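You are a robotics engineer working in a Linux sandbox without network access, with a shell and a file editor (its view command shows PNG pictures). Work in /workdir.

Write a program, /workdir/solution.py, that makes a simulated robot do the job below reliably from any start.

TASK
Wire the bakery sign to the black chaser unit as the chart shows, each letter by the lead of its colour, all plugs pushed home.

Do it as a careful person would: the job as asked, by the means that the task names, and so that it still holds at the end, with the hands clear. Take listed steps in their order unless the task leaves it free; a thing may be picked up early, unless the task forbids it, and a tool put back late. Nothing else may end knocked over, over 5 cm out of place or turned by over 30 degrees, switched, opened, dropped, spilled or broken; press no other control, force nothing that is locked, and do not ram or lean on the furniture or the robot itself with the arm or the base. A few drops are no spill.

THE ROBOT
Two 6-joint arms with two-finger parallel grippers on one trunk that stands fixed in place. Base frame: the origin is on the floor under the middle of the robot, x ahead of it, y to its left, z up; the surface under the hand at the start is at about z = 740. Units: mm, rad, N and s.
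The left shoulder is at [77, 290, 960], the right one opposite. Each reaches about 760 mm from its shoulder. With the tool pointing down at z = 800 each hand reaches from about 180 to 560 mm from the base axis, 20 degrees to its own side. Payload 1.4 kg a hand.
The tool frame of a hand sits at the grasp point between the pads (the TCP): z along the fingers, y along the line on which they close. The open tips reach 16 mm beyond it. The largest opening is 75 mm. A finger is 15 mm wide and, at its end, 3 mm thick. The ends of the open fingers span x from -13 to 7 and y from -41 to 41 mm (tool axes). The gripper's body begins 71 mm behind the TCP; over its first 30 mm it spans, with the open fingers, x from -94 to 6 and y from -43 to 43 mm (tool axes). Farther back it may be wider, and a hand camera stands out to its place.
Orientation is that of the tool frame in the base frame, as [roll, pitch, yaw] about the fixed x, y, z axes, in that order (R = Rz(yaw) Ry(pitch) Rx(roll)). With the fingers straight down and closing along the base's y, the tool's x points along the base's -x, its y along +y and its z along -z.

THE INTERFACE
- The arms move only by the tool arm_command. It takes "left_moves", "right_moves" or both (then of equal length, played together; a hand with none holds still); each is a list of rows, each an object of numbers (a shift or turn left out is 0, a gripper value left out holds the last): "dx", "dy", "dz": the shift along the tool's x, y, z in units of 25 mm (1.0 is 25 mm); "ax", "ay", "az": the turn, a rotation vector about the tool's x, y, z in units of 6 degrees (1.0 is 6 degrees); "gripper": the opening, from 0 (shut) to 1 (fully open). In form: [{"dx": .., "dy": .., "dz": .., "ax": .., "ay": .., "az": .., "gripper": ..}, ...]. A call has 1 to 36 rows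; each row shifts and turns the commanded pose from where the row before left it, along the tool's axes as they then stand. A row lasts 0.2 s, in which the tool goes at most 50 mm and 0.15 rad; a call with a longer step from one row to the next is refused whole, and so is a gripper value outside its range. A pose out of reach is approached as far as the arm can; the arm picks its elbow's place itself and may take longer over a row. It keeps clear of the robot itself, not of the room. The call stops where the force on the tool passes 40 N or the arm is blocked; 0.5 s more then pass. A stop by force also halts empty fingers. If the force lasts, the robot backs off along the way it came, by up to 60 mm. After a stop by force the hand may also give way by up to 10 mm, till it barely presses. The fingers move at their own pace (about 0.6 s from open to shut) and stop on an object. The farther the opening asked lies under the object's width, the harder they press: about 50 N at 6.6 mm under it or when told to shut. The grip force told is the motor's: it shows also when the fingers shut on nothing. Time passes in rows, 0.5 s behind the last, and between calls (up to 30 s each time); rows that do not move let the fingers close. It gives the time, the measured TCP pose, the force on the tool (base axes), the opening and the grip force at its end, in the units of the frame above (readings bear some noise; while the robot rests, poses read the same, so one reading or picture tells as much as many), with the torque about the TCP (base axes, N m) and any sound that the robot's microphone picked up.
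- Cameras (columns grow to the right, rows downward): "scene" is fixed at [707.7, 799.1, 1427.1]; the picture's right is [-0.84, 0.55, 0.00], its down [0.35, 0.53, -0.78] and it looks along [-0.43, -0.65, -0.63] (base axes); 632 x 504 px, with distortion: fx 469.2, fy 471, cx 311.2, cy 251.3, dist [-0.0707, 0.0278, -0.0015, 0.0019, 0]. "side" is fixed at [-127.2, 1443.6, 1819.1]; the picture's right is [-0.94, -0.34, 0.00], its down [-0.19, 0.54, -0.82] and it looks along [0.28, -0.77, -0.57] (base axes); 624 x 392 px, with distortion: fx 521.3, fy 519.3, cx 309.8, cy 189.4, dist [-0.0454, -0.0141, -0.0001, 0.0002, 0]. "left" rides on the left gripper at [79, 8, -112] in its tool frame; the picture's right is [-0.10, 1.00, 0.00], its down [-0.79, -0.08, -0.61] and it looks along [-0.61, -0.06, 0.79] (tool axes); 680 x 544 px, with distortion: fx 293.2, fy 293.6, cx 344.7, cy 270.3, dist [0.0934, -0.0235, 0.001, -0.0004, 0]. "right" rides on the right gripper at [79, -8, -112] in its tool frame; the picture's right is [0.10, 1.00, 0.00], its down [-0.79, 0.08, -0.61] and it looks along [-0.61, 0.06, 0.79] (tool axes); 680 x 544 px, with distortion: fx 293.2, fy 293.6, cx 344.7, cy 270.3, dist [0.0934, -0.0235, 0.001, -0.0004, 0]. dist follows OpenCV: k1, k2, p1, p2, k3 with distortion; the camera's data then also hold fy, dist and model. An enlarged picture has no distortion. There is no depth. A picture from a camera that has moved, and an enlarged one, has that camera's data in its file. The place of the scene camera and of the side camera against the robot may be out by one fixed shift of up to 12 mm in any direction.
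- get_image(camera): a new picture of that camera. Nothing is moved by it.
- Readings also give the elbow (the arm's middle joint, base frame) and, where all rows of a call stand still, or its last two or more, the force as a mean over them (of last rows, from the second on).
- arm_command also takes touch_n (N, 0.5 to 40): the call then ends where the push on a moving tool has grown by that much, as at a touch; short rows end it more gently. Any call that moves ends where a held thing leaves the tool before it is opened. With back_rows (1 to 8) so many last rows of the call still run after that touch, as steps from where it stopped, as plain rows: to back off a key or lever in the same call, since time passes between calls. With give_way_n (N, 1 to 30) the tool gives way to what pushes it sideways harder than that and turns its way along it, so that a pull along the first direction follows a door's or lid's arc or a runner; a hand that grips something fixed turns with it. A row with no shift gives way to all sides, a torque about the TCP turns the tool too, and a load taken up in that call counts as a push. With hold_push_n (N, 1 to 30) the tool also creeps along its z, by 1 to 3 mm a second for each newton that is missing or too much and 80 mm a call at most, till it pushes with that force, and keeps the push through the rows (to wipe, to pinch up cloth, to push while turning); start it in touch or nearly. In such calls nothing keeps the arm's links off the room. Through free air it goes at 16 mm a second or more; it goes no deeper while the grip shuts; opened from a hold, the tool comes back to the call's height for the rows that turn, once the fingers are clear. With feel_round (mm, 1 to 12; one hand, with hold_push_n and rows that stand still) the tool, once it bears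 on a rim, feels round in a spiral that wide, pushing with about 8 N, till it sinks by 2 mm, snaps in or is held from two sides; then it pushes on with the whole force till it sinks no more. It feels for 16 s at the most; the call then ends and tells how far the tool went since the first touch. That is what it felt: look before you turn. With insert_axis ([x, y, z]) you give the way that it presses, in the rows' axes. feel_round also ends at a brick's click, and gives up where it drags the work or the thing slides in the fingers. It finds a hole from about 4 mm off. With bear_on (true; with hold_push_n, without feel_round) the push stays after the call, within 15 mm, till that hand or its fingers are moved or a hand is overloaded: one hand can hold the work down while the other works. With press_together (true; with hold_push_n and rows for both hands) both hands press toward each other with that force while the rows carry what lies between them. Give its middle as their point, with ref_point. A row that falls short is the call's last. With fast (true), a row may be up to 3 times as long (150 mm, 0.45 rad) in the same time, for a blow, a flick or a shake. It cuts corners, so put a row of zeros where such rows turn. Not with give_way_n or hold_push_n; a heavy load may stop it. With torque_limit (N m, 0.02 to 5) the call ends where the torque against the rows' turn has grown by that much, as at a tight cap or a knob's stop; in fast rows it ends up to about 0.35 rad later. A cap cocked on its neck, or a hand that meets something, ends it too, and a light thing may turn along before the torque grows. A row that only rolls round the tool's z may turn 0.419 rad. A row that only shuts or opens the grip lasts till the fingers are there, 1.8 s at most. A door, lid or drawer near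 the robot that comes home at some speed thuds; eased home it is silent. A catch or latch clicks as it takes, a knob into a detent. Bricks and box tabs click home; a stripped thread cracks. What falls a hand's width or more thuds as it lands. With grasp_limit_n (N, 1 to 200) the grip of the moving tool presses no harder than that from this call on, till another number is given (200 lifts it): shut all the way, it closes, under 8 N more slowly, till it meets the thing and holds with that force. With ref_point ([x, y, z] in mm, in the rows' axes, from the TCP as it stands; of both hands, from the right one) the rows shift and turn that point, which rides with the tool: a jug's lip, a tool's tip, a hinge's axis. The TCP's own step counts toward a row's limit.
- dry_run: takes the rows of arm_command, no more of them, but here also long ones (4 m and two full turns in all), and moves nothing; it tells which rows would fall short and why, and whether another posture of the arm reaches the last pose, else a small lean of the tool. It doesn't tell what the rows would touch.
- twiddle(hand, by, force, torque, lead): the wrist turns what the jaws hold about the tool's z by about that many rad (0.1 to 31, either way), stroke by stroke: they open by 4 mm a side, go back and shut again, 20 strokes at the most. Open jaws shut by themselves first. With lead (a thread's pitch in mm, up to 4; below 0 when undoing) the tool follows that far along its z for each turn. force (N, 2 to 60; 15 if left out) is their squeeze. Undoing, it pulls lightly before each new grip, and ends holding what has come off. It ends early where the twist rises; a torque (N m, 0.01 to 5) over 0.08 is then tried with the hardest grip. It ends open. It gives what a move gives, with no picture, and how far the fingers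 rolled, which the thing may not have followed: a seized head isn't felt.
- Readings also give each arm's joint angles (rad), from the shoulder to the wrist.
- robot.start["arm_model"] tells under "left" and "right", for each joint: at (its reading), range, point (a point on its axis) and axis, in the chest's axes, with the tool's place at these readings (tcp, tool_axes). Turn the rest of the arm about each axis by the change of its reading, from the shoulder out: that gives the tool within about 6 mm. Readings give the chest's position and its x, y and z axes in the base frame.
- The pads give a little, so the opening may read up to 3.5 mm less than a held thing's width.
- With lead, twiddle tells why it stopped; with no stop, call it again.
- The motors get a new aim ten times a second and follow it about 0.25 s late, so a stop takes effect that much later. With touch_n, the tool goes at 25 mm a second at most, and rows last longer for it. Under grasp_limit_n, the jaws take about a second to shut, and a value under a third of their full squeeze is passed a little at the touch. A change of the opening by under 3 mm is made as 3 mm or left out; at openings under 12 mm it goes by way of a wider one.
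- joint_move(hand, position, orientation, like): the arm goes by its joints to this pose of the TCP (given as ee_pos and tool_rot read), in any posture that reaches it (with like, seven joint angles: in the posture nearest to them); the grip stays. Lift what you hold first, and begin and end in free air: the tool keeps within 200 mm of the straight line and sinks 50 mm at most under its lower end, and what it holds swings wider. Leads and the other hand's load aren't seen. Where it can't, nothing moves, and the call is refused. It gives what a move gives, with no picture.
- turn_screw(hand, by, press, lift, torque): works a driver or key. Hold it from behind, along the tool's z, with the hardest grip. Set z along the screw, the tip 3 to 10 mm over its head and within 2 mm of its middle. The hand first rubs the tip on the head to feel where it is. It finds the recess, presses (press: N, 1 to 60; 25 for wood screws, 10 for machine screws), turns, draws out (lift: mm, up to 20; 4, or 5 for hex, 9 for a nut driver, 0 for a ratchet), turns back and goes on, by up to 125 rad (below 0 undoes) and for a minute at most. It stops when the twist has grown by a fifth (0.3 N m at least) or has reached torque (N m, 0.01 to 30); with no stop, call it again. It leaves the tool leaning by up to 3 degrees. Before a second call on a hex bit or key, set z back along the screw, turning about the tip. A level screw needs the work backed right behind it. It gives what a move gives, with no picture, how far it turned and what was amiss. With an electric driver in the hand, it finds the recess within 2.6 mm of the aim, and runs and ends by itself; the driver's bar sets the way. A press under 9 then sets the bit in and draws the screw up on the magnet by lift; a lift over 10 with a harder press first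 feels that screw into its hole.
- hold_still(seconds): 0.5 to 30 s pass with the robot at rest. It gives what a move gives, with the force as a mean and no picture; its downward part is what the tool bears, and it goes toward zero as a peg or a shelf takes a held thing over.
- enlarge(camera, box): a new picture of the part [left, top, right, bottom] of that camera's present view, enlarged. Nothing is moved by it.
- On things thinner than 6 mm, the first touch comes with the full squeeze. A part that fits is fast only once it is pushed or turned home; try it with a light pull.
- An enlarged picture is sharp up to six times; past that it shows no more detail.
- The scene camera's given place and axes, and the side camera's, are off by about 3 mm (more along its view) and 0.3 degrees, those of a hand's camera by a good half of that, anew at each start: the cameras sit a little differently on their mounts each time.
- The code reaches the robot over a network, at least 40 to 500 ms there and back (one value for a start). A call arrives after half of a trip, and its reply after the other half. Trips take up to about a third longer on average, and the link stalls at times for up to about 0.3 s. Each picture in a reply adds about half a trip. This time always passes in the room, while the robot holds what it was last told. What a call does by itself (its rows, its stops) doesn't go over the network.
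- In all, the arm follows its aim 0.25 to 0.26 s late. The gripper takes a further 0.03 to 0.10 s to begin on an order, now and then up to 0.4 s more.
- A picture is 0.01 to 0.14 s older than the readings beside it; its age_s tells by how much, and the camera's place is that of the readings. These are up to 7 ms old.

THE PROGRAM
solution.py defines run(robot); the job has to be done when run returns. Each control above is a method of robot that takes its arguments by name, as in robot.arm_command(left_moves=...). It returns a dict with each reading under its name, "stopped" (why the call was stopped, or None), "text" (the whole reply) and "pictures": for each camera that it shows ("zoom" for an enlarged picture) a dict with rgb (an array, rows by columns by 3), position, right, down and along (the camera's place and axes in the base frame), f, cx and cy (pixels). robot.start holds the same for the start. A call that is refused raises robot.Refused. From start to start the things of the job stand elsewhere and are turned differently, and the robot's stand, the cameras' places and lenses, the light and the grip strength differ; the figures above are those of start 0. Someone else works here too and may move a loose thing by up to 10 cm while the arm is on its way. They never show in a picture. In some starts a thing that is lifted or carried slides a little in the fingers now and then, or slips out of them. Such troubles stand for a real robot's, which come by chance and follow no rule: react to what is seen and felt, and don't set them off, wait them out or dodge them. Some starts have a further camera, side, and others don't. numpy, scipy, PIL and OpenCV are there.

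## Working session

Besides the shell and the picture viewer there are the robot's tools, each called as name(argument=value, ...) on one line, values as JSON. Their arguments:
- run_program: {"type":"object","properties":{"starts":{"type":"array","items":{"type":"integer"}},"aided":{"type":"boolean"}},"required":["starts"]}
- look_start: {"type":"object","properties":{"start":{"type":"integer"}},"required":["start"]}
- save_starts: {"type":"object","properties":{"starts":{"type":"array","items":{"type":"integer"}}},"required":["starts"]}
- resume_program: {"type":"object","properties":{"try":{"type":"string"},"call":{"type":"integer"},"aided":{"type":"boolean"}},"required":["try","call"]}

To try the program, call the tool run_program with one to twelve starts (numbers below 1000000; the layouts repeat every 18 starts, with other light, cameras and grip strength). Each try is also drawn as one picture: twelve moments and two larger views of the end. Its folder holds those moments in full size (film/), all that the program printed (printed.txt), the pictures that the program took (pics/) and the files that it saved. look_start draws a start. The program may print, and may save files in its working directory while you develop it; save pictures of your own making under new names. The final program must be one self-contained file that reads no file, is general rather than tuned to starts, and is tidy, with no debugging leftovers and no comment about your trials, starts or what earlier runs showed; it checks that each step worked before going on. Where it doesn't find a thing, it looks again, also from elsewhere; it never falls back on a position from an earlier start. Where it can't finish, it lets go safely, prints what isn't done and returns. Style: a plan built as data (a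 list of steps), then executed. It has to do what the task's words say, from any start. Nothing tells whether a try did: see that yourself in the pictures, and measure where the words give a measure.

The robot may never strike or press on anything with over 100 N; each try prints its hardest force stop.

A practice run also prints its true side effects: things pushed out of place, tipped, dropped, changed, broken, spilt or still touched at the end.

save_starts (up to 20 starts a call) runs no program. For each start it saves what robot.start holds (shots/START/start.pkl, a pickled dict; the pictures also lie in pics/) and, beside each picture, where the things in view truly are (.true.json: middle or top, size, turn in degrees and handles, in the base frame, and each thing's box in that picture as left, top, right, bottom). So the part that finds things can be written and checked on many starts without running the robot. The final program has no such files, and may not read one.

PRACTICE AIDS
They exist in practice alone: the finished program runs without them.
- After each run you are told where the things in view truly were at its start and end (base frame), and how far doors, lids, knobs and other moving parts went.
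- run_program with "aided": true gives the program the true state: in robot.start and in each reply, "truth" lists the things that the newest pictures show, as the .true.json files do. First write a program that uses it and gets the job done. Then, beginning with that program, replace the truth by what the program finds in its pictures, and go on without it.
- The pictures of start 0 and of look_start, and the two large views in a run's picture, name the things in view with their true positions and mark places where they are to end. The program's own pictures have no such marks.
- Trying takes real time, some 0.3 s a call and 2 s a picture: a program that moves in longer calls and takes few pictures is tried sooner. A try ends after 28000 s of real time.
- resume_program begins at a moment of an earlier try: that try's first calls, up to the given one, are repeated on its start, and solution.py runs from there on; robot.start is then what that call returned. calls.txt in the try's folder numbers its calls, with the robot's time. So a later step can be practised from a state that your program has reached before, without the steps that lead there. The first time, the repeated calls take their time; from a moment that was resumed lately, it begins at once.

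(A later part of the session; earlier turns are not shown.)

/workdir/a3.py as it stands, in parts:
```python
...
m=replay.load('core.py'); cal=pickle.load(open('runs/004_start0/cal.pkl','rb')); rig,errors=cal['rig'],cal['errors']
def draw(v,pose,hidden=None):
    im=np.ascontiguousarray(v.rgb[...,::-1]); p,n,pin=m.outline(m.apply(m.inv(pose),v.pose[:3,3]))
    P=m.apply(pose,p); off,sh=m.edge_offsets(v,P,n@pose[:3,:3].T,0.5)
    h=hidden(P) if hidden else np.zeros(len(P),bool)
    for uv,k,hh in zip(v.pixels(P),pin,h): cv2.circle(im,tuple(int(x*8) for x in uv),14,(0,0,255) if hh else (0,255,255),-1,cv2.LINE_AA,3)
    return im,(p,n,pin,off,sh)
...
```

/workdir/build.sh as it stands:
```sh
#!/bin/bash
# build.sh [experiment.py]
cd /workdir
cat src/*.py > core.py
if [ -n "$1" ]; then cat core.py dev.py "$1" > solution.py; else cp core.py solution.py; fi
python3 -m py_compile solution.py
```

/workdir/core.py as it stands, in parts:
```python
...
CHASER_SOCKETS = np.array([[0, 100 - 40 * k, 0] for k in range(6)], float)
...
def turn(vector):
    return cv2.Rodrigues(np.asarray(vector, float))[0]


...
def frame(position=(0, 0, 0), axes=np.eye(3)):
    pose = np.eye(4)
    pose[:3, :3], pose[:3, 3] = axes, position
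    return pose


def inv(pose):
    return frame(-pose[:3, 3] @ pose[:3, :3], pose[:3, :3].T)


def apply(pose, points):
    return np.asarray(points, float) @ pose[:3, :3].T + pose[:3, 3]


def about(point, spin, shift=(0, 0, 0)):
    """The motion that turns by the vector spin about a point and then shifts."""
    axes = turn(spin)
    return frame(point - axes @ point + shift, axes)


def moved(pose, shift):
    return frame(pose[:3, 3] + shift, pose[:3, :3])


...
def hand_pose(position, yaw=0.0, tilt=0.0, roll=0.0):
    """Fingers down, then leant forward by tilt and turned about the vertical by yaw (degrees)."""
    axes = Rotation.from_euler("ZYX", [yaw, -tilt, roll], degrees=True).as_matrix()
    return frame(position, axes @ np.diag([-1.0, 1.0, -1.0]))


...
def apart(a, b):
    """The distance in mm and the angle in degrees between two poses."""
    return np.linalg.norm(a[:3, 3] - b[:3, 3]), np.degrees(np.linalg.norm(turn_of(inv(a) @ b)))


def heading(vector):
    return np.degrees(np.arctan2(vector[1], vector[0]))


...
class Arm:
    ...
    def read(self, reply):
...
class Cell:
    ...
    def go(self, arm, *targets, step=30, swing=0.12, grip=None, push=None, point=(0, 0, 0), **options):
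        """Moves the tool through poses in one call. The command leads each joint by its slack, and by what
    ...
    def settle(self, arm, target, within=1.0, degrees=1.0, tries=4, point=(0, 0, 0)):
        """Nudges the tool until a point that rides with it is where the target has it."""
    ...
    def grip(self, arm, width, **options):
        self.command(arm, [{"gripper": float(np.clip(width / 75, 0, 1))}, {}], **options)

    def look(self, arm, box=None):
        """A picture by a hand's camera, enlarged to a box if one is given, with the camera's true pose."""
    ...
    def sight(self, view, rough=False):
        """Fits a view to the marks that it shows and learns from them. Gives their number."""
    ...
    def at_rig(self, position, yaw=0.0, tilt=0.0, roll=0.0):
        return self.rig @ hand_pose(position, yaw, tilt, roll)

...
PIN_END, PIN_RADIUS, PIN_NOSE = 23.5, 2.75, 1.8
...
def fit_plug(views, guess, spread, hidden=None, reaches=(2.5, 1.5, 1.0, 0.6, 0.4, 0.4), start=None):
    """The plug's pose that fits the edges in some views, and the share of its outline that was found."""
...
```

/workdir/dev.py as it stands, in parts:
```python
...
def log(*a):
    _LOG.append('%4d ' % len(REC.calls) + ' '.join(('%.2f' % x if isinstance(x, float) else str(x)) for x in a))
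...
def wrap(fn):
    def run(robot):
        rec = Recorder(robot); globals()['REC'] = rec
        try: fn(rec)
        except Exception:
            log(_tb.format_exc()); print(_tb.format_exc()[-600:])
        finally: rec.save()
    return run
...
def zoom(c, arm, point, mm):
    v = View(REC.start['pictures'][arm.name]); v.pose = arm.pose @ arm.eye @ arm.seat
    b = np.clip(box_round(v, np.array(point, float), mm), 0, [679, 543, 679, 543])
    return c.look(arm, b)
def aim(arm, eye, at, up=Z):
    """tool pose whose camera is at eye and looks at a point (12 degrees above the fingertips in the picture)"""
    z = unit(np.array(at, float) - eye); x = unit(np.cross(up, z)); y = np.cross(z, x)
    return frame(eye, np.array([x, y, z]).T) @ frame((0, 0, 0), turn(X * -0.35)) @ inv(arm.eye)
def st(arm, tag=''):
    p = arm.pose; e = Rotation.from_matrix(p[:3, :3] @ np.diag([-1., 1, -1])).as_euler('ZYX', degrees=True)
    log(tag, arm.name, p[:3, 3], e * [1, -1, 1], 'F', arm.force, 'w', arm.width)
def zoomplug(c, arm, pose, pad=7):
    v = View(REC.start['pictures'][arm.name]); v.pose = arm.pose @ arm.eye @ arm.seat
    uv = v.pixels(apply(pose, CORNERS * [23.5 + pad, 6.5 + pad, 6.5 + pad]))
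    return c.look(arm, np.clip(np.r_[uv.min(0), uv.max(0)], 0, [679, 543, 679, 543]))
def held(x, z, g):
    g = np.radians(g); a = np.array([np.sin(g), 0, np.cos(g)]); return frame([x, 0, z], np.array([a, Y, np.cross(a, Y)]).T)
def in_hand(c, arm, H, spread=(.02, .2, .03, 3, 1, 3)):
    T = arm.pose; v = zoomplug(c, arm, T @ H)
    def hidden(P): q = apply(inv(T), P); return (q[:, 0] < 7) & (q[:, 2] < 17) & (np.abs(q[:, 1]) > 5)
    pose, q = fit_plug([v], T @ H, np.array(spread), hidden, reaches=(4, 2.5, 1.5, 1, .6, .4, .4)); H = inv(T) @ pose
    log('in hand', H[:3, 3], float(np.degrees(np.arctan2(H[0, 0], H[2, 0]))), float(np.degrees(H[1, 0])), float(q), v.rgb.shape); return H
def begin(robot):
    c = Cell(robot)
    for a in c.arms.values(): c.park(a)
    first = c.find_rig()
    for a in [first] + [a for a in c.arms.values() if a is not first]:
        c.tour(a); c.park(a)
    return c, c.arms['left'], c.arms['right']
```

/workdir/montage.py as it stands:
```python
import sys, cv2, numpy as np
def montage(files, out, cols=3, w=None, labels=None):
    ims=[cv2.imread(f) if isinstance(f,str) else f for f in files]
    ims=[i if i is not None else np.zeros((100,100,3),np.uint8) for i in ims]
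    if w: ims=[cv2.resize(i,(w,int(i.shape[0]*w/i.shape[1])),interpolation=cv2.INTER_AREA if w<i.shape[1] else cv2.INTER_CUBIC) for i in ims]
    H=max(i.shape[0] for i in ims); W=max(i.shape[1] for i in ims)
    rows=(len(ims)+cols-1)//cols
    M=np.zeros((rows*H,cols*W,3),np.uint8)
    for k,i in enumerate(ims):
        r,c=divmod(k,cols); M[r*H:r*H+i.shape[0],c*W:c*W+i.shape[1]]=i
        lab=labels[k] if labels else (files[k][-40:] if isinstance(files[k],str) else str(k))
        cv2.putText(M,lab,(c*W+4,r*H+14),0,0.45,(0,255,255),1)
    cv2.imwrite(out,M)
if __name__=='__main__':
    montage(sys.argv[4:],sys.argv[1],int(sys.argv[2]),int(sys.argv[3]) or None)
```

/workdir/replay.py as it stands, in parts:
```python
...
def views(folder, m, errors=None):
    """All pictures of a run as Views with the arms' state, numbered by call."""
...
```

```bash
cd /workdir && cat > a7.py <<'EOF'
import json,glob,cv2,numpy as np
rows=[]
for s in range(18):
    row=[]
    for cam in ('left','right'):
        f=glob.glob('shots/%d/pics/*%s.png'%(s,cam))[0]; im=cv2.imread(f)
        row.append(cv2.resize(im[:330],(340,165),interpolation=cv2.INTER_AREA))
    rows+=row
M=np.vstack([np.hstack(rows[i:i+6]) for i in range(0,36,6)]); cv2.imwrite('v/m.png',M)
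EOF
python3 a7.py
```

```text
(no output)
```

View /workdir/v/m.png

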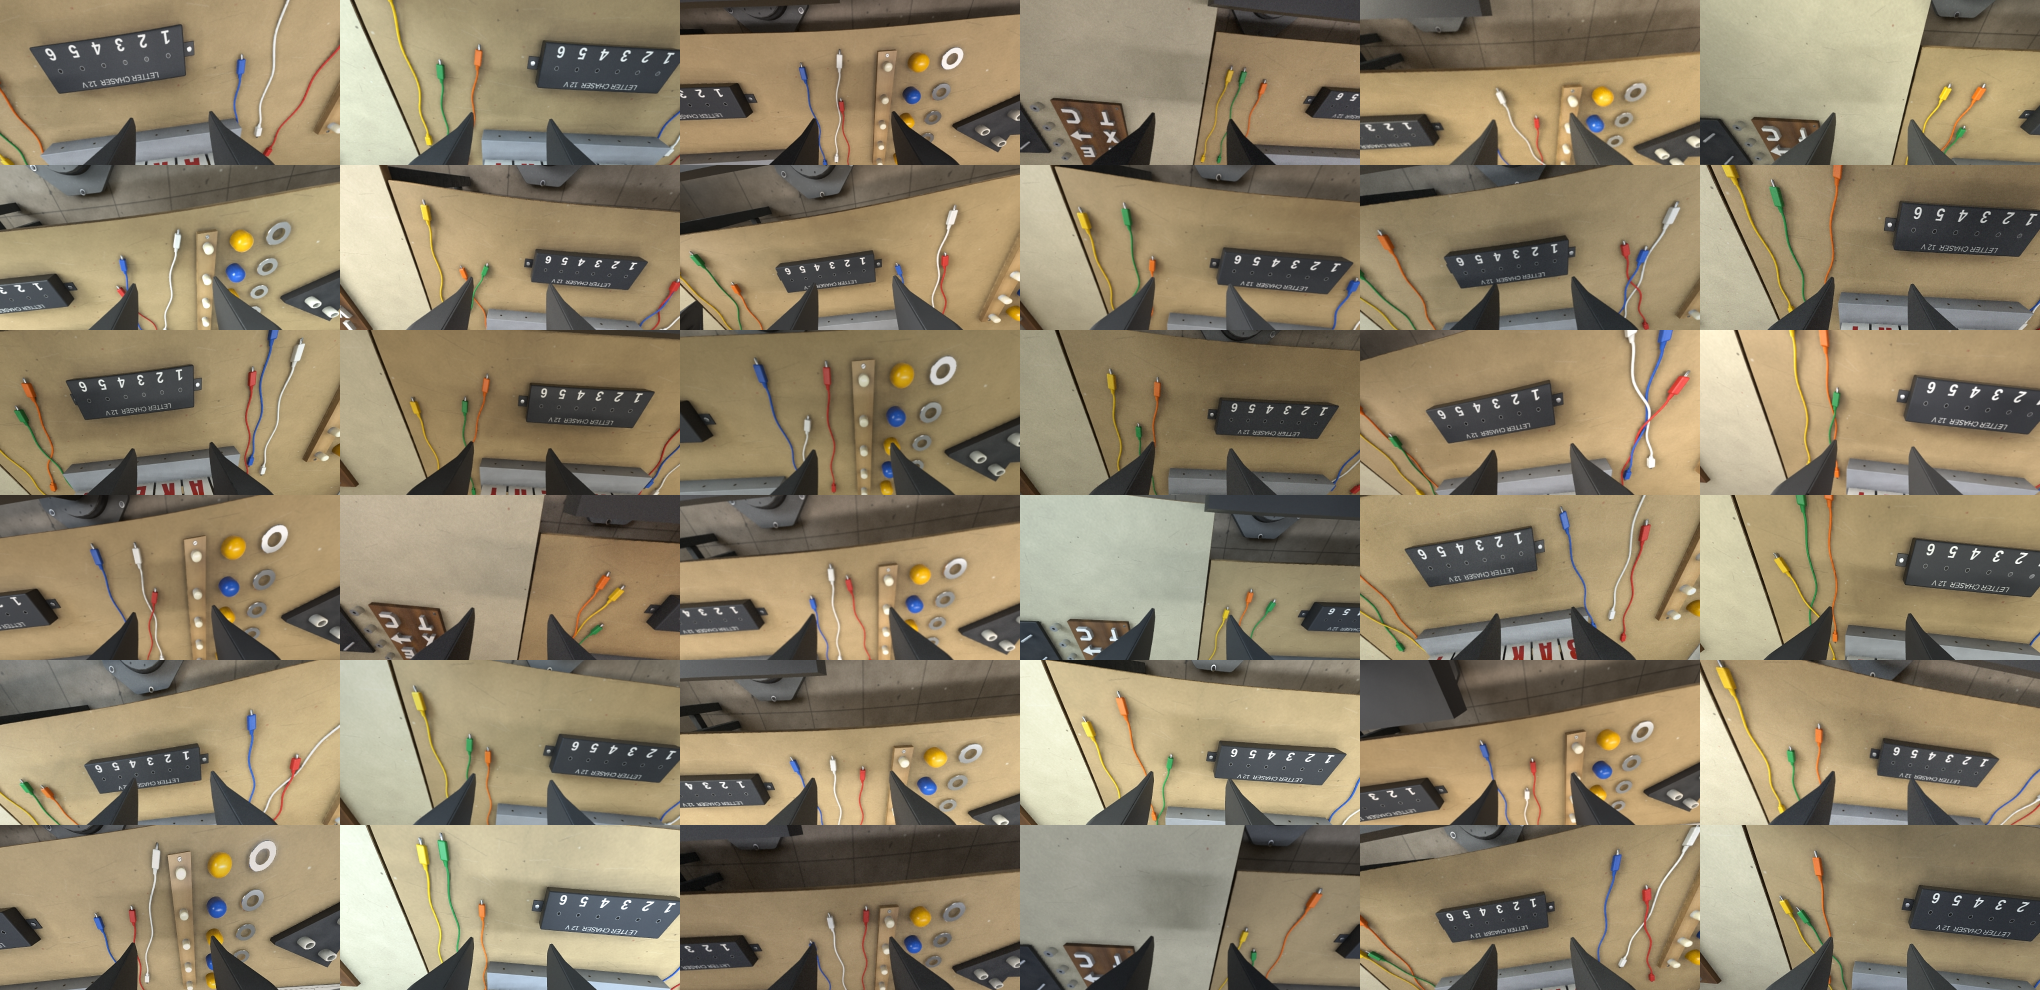

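```bash
cd /workdir && python3 - <<'EOF'
s=open('dev.py').read()
a=s.index('def in_hand'); b=s.index('def begin')
s=s[:a]+'''def in_hand(c, arm, H, wide=False):
    T = arm.pose; v = zoomplug(c, arm, T @ H, 12 if wide else 6)
    def hidden(P): q = apply(inv(T), P); return (q[:, 0] < 7) & (q[:, 2] < 17) & (np.abs(q[:, 1]) > 5)
    starts = [H] if not wide else [about(np.array([-3, 0, 11.]), Y * np.radians(d)) @ H @ frame([s, 0, 0]) for d in (-30, -15, 0, 15, 30, 45, 60) for s in (-4, 0, 4)]
    pose, q = max((fit_plug([v], T @ S, np.array((.02, .2, .03, 3, .7, 3)), hidden, reaches=(3, 2.5, 1.5, 1, .6, .4, .4)) for S in starts), key=lambda r: r[1]); H = inv(T) @ pose
    log('in hand', H[:3, 3], float(np.degrees(np.arctan2(H[0, 0], H[2, 0]))), float(np.degrees(H[1, 0])), float(q)); return H
'''+s[b:]
open('dev.py','w').write(s)
EOF
cat > e7.py <<'EOF'
RESUME = ('011_start0', 40)
def main(robot):
    c, L, R = begin(robot)
    P = frame([316, 290.5, 746.5], turn(Z * np.radians(184)))
    H = held(3, 11, 90)
    def G(P): return hand_pose(P[:3, 3], heading(P[:3, 0]) + 180) @ frame(-H[:3, 3])
    c.go(L, moved(G(P), Z * 25), grip=32)
    v = zoomplug(c, L, P); P, q = fit_plug([v], P, np.array([.01, .01, .1, 4, 4, .5]), reaches=(5, 3, 2, 1, .6, .4)); log(P[:3, 3], float(q), v.rgb.shape)
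    H = held(5, 11, 90)
    c.go(L, moved(G(P), Z * 6), step=8); c.settle(L, G(P)); log(apart(L.pose, G(P)))
    c.grip(L, 0, grasp_limit_n=8); st(L, 'shut')
    c.go(L, moved(G(P), Z * 60), step=15); H = in_hand(c, L, H)
    hold = np.array([-3, 0, 11.])
    def at(x, z, t): return c.at_rig([x, 112, z], 0, t) @ frame(-hold)
    def where(tag): st(L, tag); log('   hold', apply(inv(c.rig) @ L.pose, hold), 'lag', np.degrees(L.aim - L.joints - L.bias), c.reply['left_grasp_force'])
    c.go(L, hand_pose([300, 250, 880], 0, 20), at(78, 50, 28), step=20); c.go(L, at(74, -12, 28), step=15); where('before wall')
    for i in range(2): c.grip(L, 0, grasp_limit_n=1); log(c.reply['left_grasp_force'], L.width, c.reply['time'])
    for x, z, t in ((62, -4, 27), (54, 3, 22), (49, 7, 12), (48, 7, 5)):
        c.go(L, at(x, z, t), step=3, swing=0.06, push=-X * 2.5, point=hold); where('pivot')
    c.grip(L, 0, grasp_limit_n=200); where('hard')
    c.go(L, at(56, 10, 5), at(56, 70, 10), step=10); H = in_hand(c, L, held(0, 19, 20), True)
    S = c.rig @ frame(CHASER_SOCKETS[3], np.array([-Z, Y, X]).T)
    def T(gap): return S @ frame([-PIN_END - gap, 0, 0]) @ inv(H)
    def tip(): return apply(inv(c.rig) @ L.pose @ H, [PIN_END, 0, 0]) - CHASER_SOCKETS[3]
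    c.go(L, T(40), T(15), step=15); log('tip', tip()); log('marks', c.sight(c.look(L))); H = in_hand(c, L, H); log('tip', tip())
    for i in range(3): c.go(L, T(3), step=6); log('tip', tip())
    in_hand(c, L, H); c.look(L)
    c.go(R, aim(R, apply(c.rig, [10, -260, 70]), apply(c.rig, [0, -20, 20]))); zoom(c, R, S[:3, 3] + Z * 20, 45)
run = wrap(main)
EOF
./build.sh e7.py
```

```text
(no output)
```

resume_program(try="011_start0", call=40, aided=true)

```text
start 0: the program ran to its end; ended at 86 s after 29 calls; force stops 0; side effects: bakery blue a is still touched; bakery blue is still touched; picture: runs/013_start0/film.png
truly, at the start (base frame, mm): green jumper lead middle [465.0, -312.0, 743.0]; green barrel plug middle [313.0, -290.0, 746.0], turned -98.0 degrees; green barrel plug middle [616.0, -333.0, 746.0], turned -98.0 degrees; red jumper lead middle [444.0, 435.0, 743.0]; red barrel plug middle [296.0, 472.0, 746.0], turned -104.0 degrees; red barrel plug middle [593.0, 399.0, 746.0], turned -104.0 degrees; yellow jumper lead middle [346.0, -350.0, 743.0]; yellow barrel plug middle [193.0, -341.0, 746.0], turned -93.0 degrees; yellow barrel plug middle [499.0, -359.0, 746.0], turned -93.0 degrees; blue jumper lead middle [483.0, 293.0, 743.0]; blue barrel plug middle [330.0, 286.0, 746.0], turned -87.0 degrees; blue barrel plug middle [636.0, 302.0, 746.0], turned -87.0 degrees; white jumper lead middle [355.0, 350.0, 743.0]; white barrel plug middle [202.0, 345.0, 746.0], turned -88.0 degrees; white barrel plug middle [508.0, 356.0, 746.0], turned -88.0 degrees; orange jumper lead middle [431.0, -240.0, 743.0]
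truly, at the end (base frame, mm): green jumper lead middle [465.0, -312.0, 743.0]; green barrel plug middle [313.0, -290.0, 746.0], turned -98.0 degrees; green barrel plug middle [616.0, -333.0, 746.0], turned -98.0 degrees; red jumper lead middle [444.0, 435.0, 743.0]; red barrel plug middle [296.0, 472.0, 746.0], turned -104.0 degrees; red barrel plug middle [593.0, 399.0, 746.0], turned -104.0 degrees; yellow jumper lead middle [346.0, -350.0, 743.0]; yellow barrel plug middle [499.0, -359.0, 746.0], turned -93.0 degrees; blue jumper lead middle [377.0, 79.0, 799.0]; blue barrel plug middle [285.0, 20.0, 799.0], turned -90.0 degrees; blue barrel plug middle [426.0, 202.0, 748.0], turned -5.0 degrees; white jumper lead middle [355.0, 350.0, 743.0]; white barrel plug middle [202.0, 345.0, 746.0], turned -88.0 degrees; white barrel plug middle [508.0, 356.0, 746.0], turned -88.0 degrees; orange jumper lead middle [431.0, -240.0, 743.0]; orange barrel plug middle [280.0, -213.0, 746.0], turned -100.0 degrees
```

```bash
cd /workdir && cat runs/013_start0/log.txt | sed 's/  */ /g'; P=runs/013_start0/pics; python3 montage.py v/m.png 3 560 $(ls $P/*.png | tail -6)
```

```text
 40 [315. 289.9 746.3] 0.93 (545, 680, 3)
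 45 (np.float64(1.3799243575492048), np.float64(0.2846144619432934))
 46 shut left [322.8 288.5 757.6] [ 3.8 0.4 -0.4] F [-1.9 0.3 2.2] w 12.60
 48 in hand [ 5.9 -0.3 13.3] 95.65 0.88 0.88
 50 before wall left [337.1 158.1 773.7] [ 1.7 28.5 -0.4] F [-0.8 -0.3 2.9] w 12.60
 50 hold [ 74.9 111.7 -10.4] lag [ 0.2 0.7 0.3 -0.3 0.2 -0.4] 10.50
 51 4.90 13.00 64.70
 52 5.40 13.00 65.60
 53 pivot left [324.6 158. 779.1] [ 0.9 26.9 -0.2] F [ 4.2 0.2 -1.7] w 13.00
 53 hold [ 62.1 111.7 -5.2] lag [ 0.7 -0.5 0.9 3.7 -1.3 0.6] 4.30
 54 pivot left [312.9 159.9 784.9] [ 1.1 21.3 0.4] F [ 1.5 -1.3 -2.9] w 13.00
 54 hold [ 49.7 114. -0.1] lag [-0.1 -0.6 -0.2 3.3 -1.7 -0. ] 4.90
 55 pivot left [311.3 159.3 792. ] [ 1.3 11.4 0.1] F [-1.3 0.7 0.1] w 13.00
 55 hold [ 46.4 113.3 6. ] lag [ 0.2 0.7 0.1 3.3 -1.4 -0.5] 4.60
 56 pivot left [310.9 159.2 792.9] [1.1 4.4 0.3] F [-2.6 0.6 -0.4] w 13.00
 56 hold [ 44.6 113.3 6.4] lag [-0. 0.8 0.1 3.2 -1.6 -0.5] 4.60
 57 hard left [310.9 159. 793. ] [1. 4.1 0.5] F [-1.9 0.8 0.9] w 11.90
 57 hold [ 44.6 113.1 6.4] lag [-0.1 0.5 0.5 2.7 -1.6 -0.5] 50.00
 59 in hand [-1.9 0.3 18.2] -3.58 -0.38 0.96
 60 tip [ 0.8 -1.2 13.5]
 61 marks 15
 62 in hand [-1.9 0.4 19. ] -4.43 -2.08 1.00
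 62 tip [ 1.2 -1.3 12.4]
 63 tip [-0.9 1.6 2.8]
 64 tip [0.9 0.2 4.6]
 65 tip [ 0.7 -1.4 2.9]
 66 in hand [-2.3 0.5 18.6] -3.39 -2.41 1.00
```

View /workdir/v/m.png

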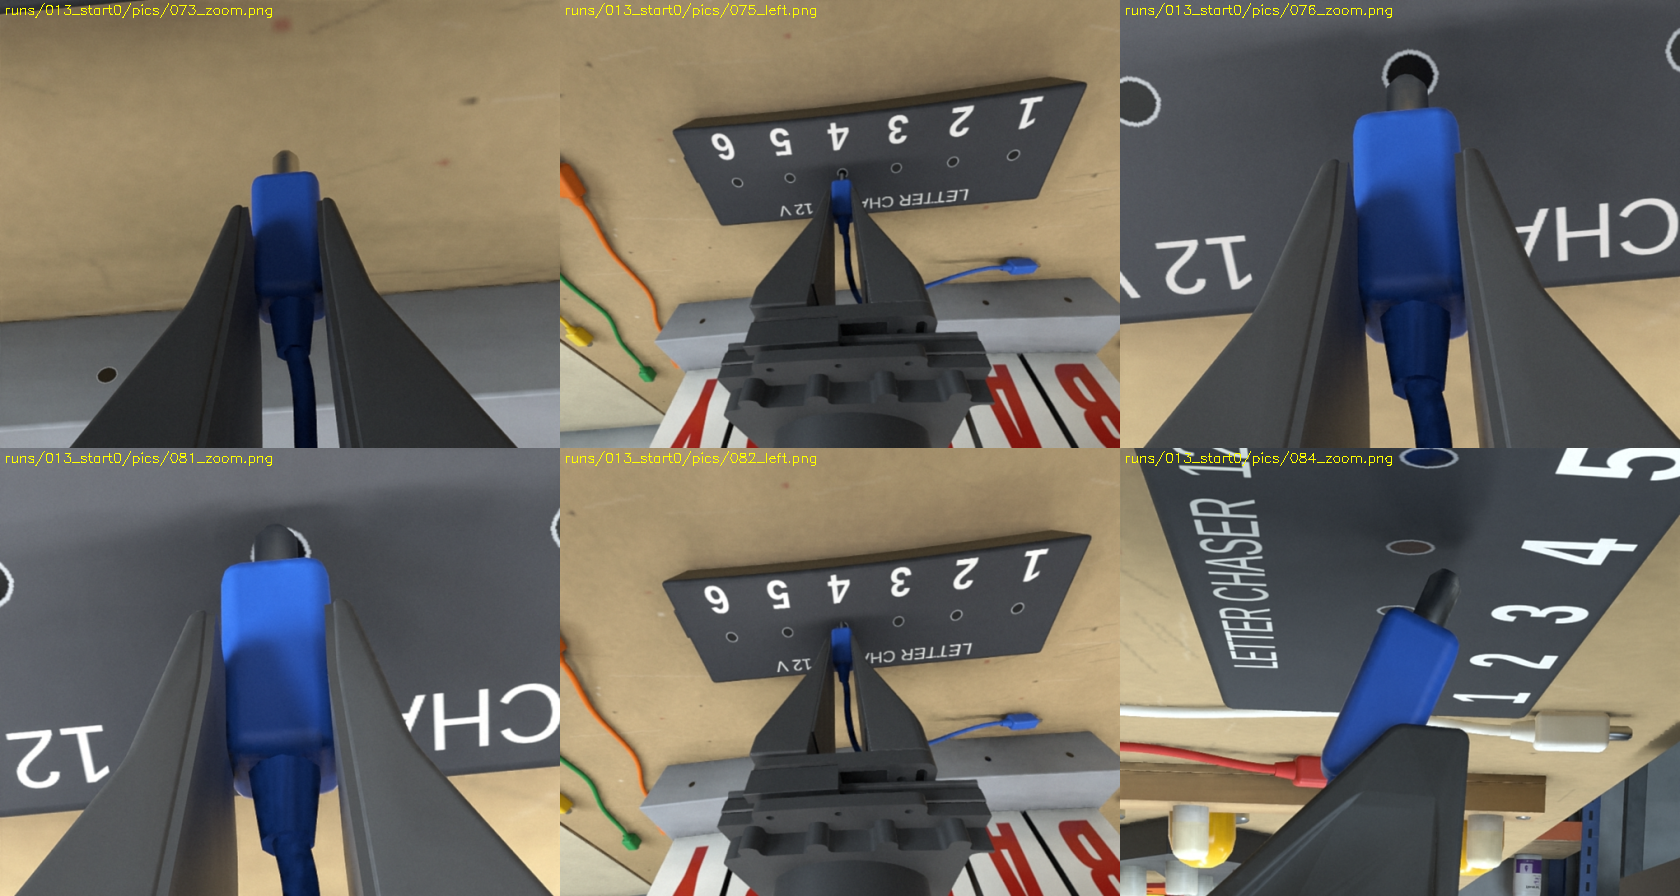

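```bash
cd /workdir && cat > a8.py <<'EOF'
import pickle, numpy as np, cv2, replay, montage
from a3 import m, draw, held, errors
V=replay.views('runs/013_start0',m,errors); print([(i,v.zoom) for i,v in V.items() if i>40])
ims=[]
def desc(H): return H[:3,3],round(np.degrees(np.arctan2(H[0,0],H[2,0])),1),round(np.degrees(H[1,0]),1),'tip',m.apply(H,[23.5,0,0])
for i in (48,59,62,66):
    v=V[i]; T=v.tools['left']; res=[]
    for g in (-10,10,30,50,70,90):
        for s in (8,14):
            H=held(-7,12,g)@m.frame([s,0,0]); pose,q=m.fit_plug([v],T@H,np.array([.02,.2,.03,3,.7,3]),None,reaches=(3,2.5,1.5,1,.6,.4,.4)); res.append((q,pose))
    res.sort(key=lambda r:-r[0])
    for q,pose in res[:4]: print(i,round(q,2),*desc(m.inv(T)@pose))
    ims.append(draw(v,res[0][1])[0]); best=res[0][1]
v=V[69]; T=v.tools['left']
def hidden(P): q=m.apply(m.inv(T),P); return (q[:,2]<18)
pose,q=m.fit_plug([v],best,np.array([.1,.1,.1,4,4,4]),hidden,reaches=(5,3,2,1,.6,.5)); print('side',q,*desc(m.inv(T)@pose)); ims.append(draw(v,pose,hidden)[0])
montage.montage(ims,'v/m.png',3,600,[str(i) for i in range(len(ims))])
EOF
python3 a8.py
```

```text
[(48, True), (59, True), (61, False), (62, True), (66, True), (67, False), (69, True)]
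48 0.95 [ 4.8   0.04 15.16] 87.0 -0.0 tip [28.27  0.02 16.41]
48 0.91 [ 5.45  0.12 13.8 ] 96.2 0.6 tip [28.81  0.37 11.26]
48 0.89 [ 5.27  0.09 14.12] 95.8 0.6 tip [28.65  0.32 11.73]
48 0.76 [-5.59 -0.26 26.26] 0.3 0.4 tip [-5.45 -0.09 49.76]
59 0.75 [-8.09  0.4  23.2 ] 20.9 -0.3 tip [ 0.3   0.29 45.15]
59 0.73 [-8.1   0.39 23.21] 20.9 -0.2 tip [ 0.3   0.29 45.16]
59 0.72 [-11.38  -0.38  26.33] 9.8 -1.6 tip [-7.38 -1.04 49.48]
59 0.72 [-8.45  0.13 21.43] 101.5 3.7 tip [14.53  1.67 16.74]
62 0.76 [-9.29  0.17 24.44] 38.4 1.5 tip [ 5.29  0.78 42.86]
62 0.73 [-9.47 -0.63 30.48] 3.7 -1.0 tip [-7.95 -1.06 53.93]
62 0.69 [-8.44 -0.07 22.99] 91.7 4.4 tip [14.98  1.72 22.28]
62 0.64 [-7.8   0.32 23.36] 21.4 0.0 tip [ 0.76  0.33 45.24]
66 0.78 [-10.54  -0.71  32.34] 1.3 -1.0 tip [-10.03  -1.12  55.83]
66 0.76 [-13.5   -0.66  29.16] 11.5 -1.9 tip [-8.83 -1.43 52.18]
66 0.74 [-10.74  -0.29  26.71] 36.7 0.7 tip [ 3.31 -0.02 45.55]
66 0.7 [-10.06  -0.37  25.93] 6.4 -2.0 tip [-7.45 -1.19 49.27]
side 0.21212121212121213 [-7.11 -2.18 29.75] -5.9 -0.5 tip [-9.53 -2.39 53.12]
```

View /workdir/v/m.png

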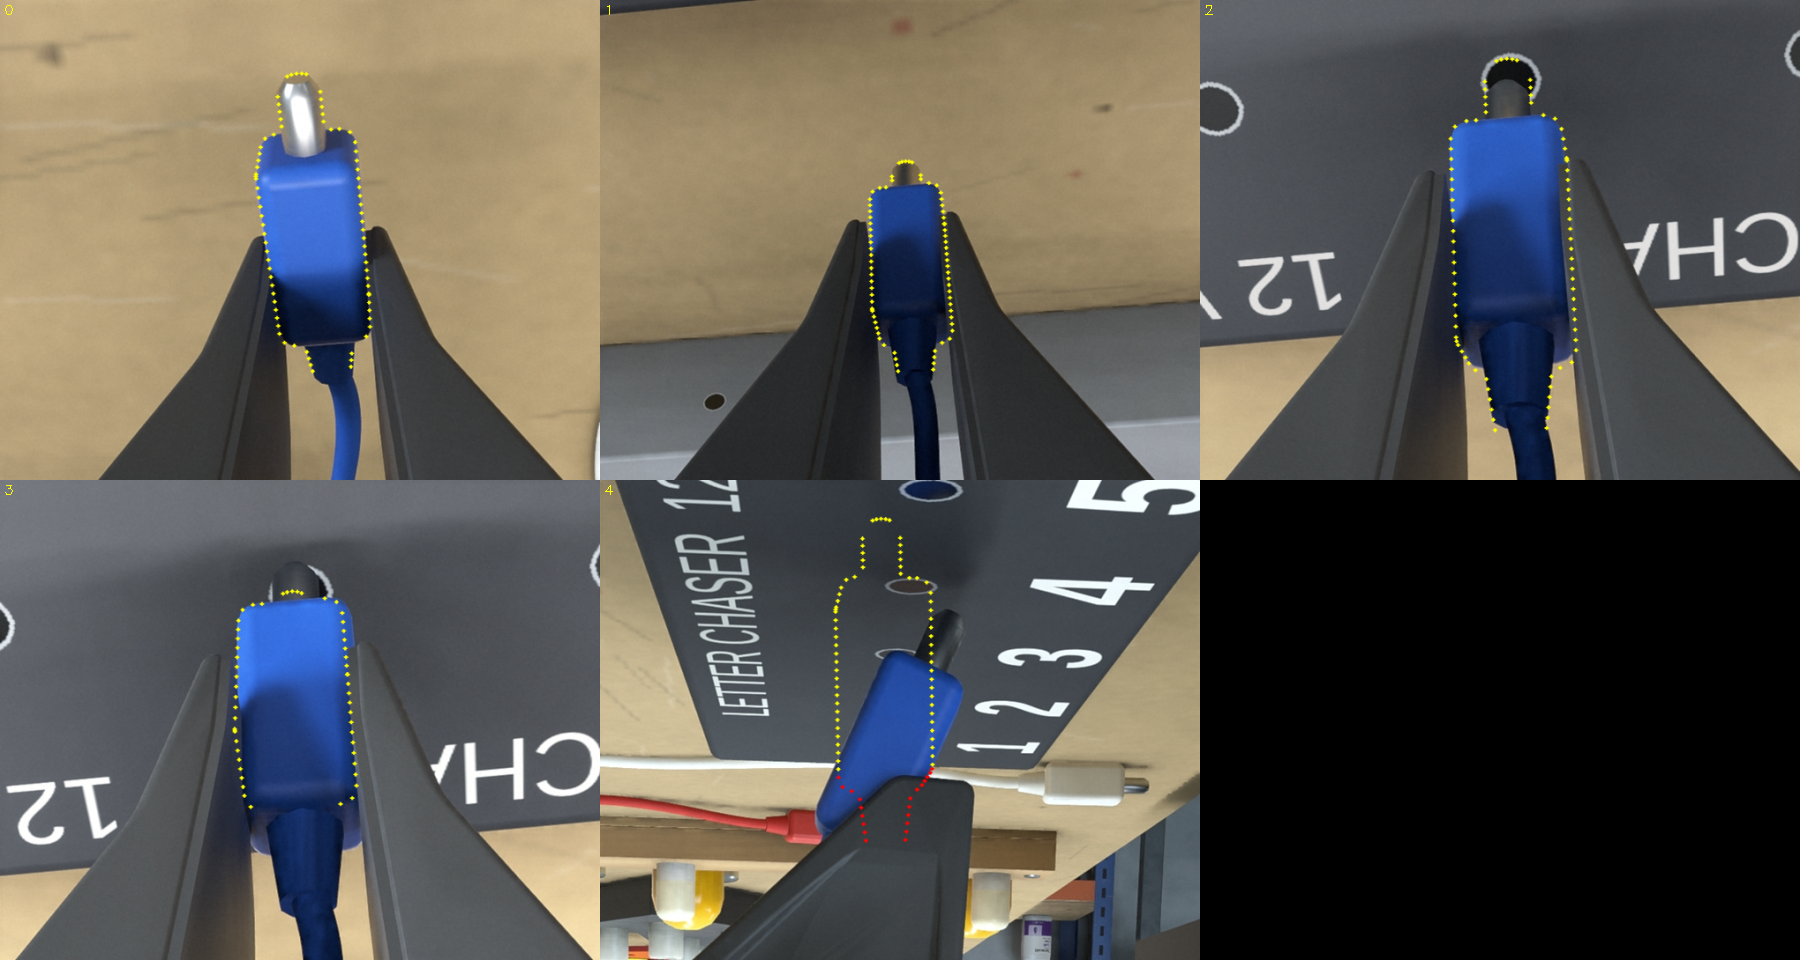

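```bash
cd /workdir && cat > a9.py <<'EOF'
import json,glob,cv2,numpy as np
import matplotlib; matplotlib.use('Agg')
import matplotlib.pyplot as plt
fig,ax=plt.subplots(1,2,figsize=(18,9)); T=[]
for s in range(18):
    for cam in ('left','right'):
        f=glob.glob('shots/%d/pics/*%s.png'%(s,cam))[0]; im=cv2.imread(f)[...,::-1].astype(np.float32)[:330]
        r,g,b=im[...,0],im[...,1],im[...,2]
        tan=(r>60)&(b/(g+1)>0.55)&(b/(g+1)<0.83)&(r/(g+1)>1.0)&(r/(g+1)<1.5)&(r<250)
        t=np.median(im[tan],axis=0); T.append(t)
        sm=cv2.GaussianBlur(im,(0,0),1.0); flat=(cv2.dilate(sm,np.ones((3,3)))-cv2.erode(sm,np.ones((3,3)))).max(2)<14
        L=np.log((sm+4)/(t+4)); u=L[...,0]-L[...,1]; v=L[...,2]-L[...,1]
        keep=flat&(sm.max(2)>30)&((np.hypot(u,v)>0.13)|(np.random.rand(*u.shape)<0.02))&((sm.max(2)-sm.min(2)>50)|(np.random.rand(*u.shape)<0.01)|((L[...,1]>0.2)&(np.random.rand(*u.shape)<0.1)))
        ax[0].scatter(u[keep],v[keep],c=sm[keep]/255,s=3); ax[1].scatter(v[keep],L[...,1][keep],c=sm[keep]/255,s=3)
for a in ax: a.set_facecolor((0.75,0.6,0.8)); a.grid()
plt.tight_layout(); plt.savefig('v/m.png',dpi=90); T=np.array(T); print(np.percentile(np.c_[T[:,1],T[:,0]/T[:,1],T[:,2]/T[:,1]],[0,10,50,90,100],axis=0))
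EOF
python3 a9.py
```

```text
Traceback (most recent call last):
  File "/workdir/a9.py", line 2, in <module>
    import matplotlib; matplotlib.use('Agg')
    ^^^^^^^^^^^^^^^^^
ModuleNotFoundError: No module named 'matplotlib'
```

View /workdir/v/m.png

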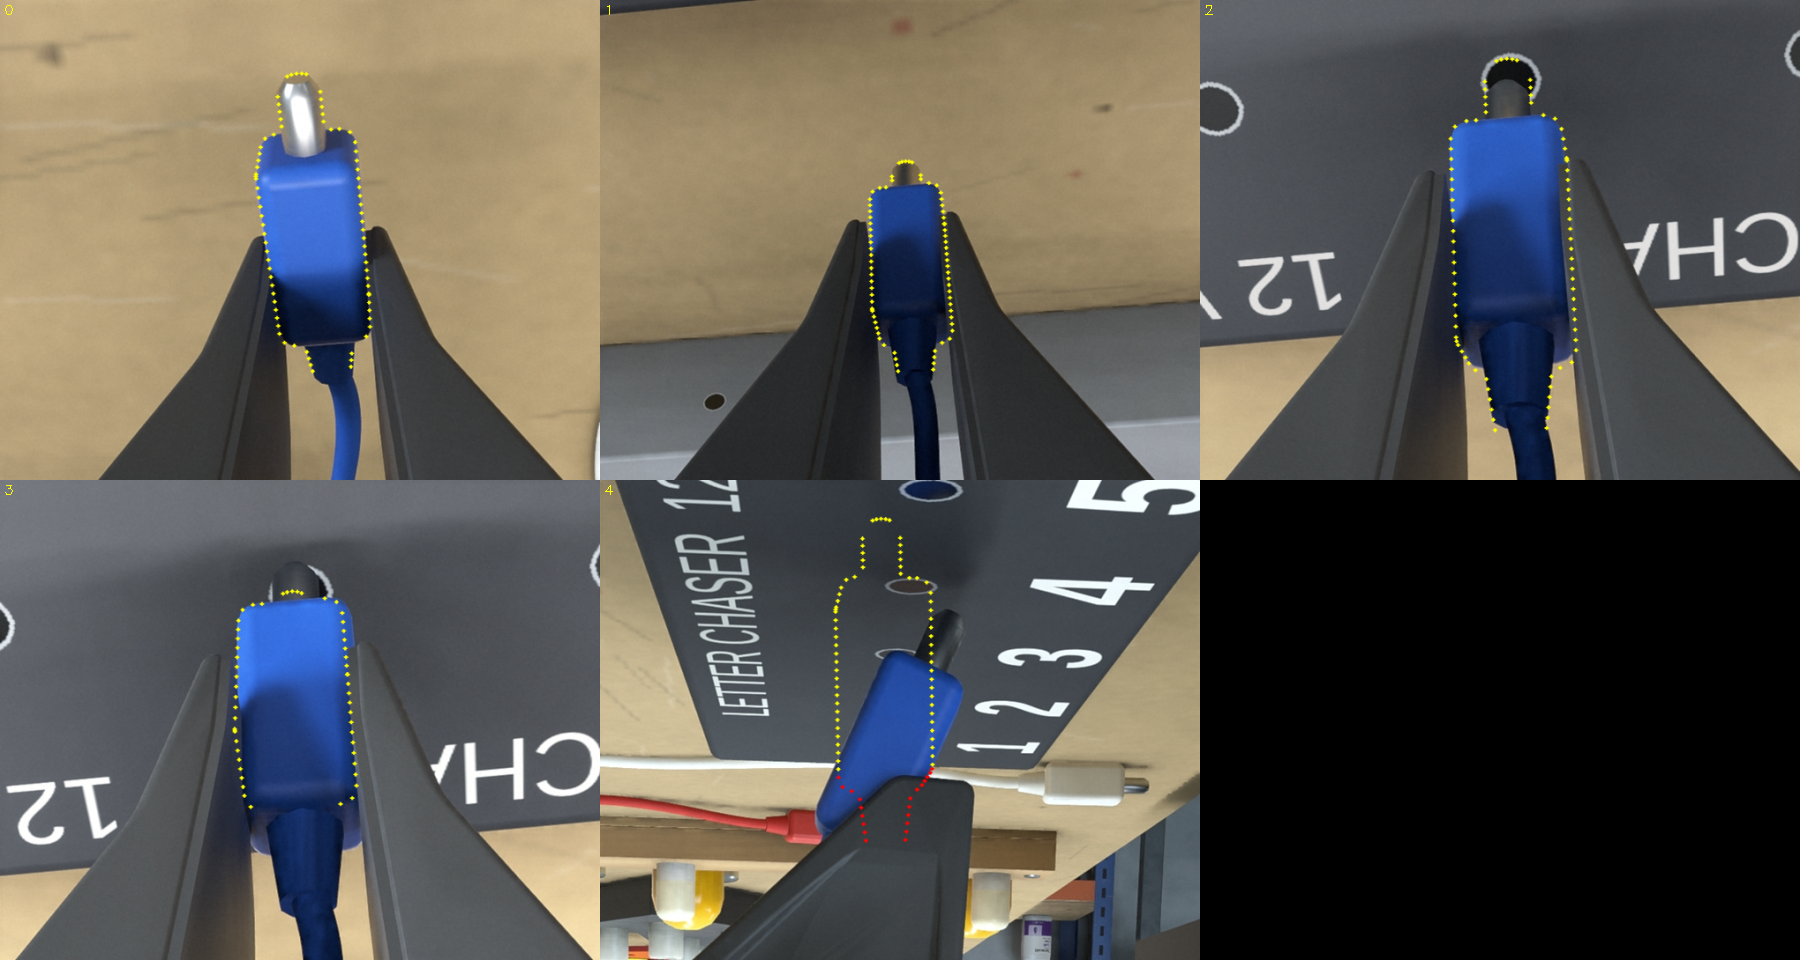

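```bash
cd /workdir; ls; ls runs | tail -20; wc -l src/*.py dev.py; cat build.sh
```

```text
__pycache__
a1.py
a2.py
a3.py
a4.py
a5.py
a6.py
a7.py
a8.py
a9.py
ba1.py
ba2.pkl
ba2.py
build.sh
core.py
dev.py
e1.py
e2.py
e3.py
e4.py
e5.py
e6.py
e7.py
e8.py
em.py
gauge.py
kin0.py
lib0.py
m2.py
m3.py
measure.py
montage.py
pics
replay.py
runs
sfm.py
shots
solution.py
src
src_v1
start0
t1.py
truth.py
v
vis0.py
002_start0
003_start0
003_start4
003_start7
004_start0
005_start0
006_start0
007_start0
008_start0
009_start0
010_start0
010_start4
011_start0
012_start0
013_start0
  134 src/10_base.py
  118 src/20_marks.py
  281 src/30_arm.py
  108 src/40_plug.py
   84 dev.py
  725 total
#!/bin/bash
# build.sh [experiment.py]
cd /workdir
cat src/*.py > core.py
if [ -n "$1" ]; then cat core.py dev.py "$1" > solution.py; else cp core.py solution.py; fi
python3 -m py_compile solution.py
```

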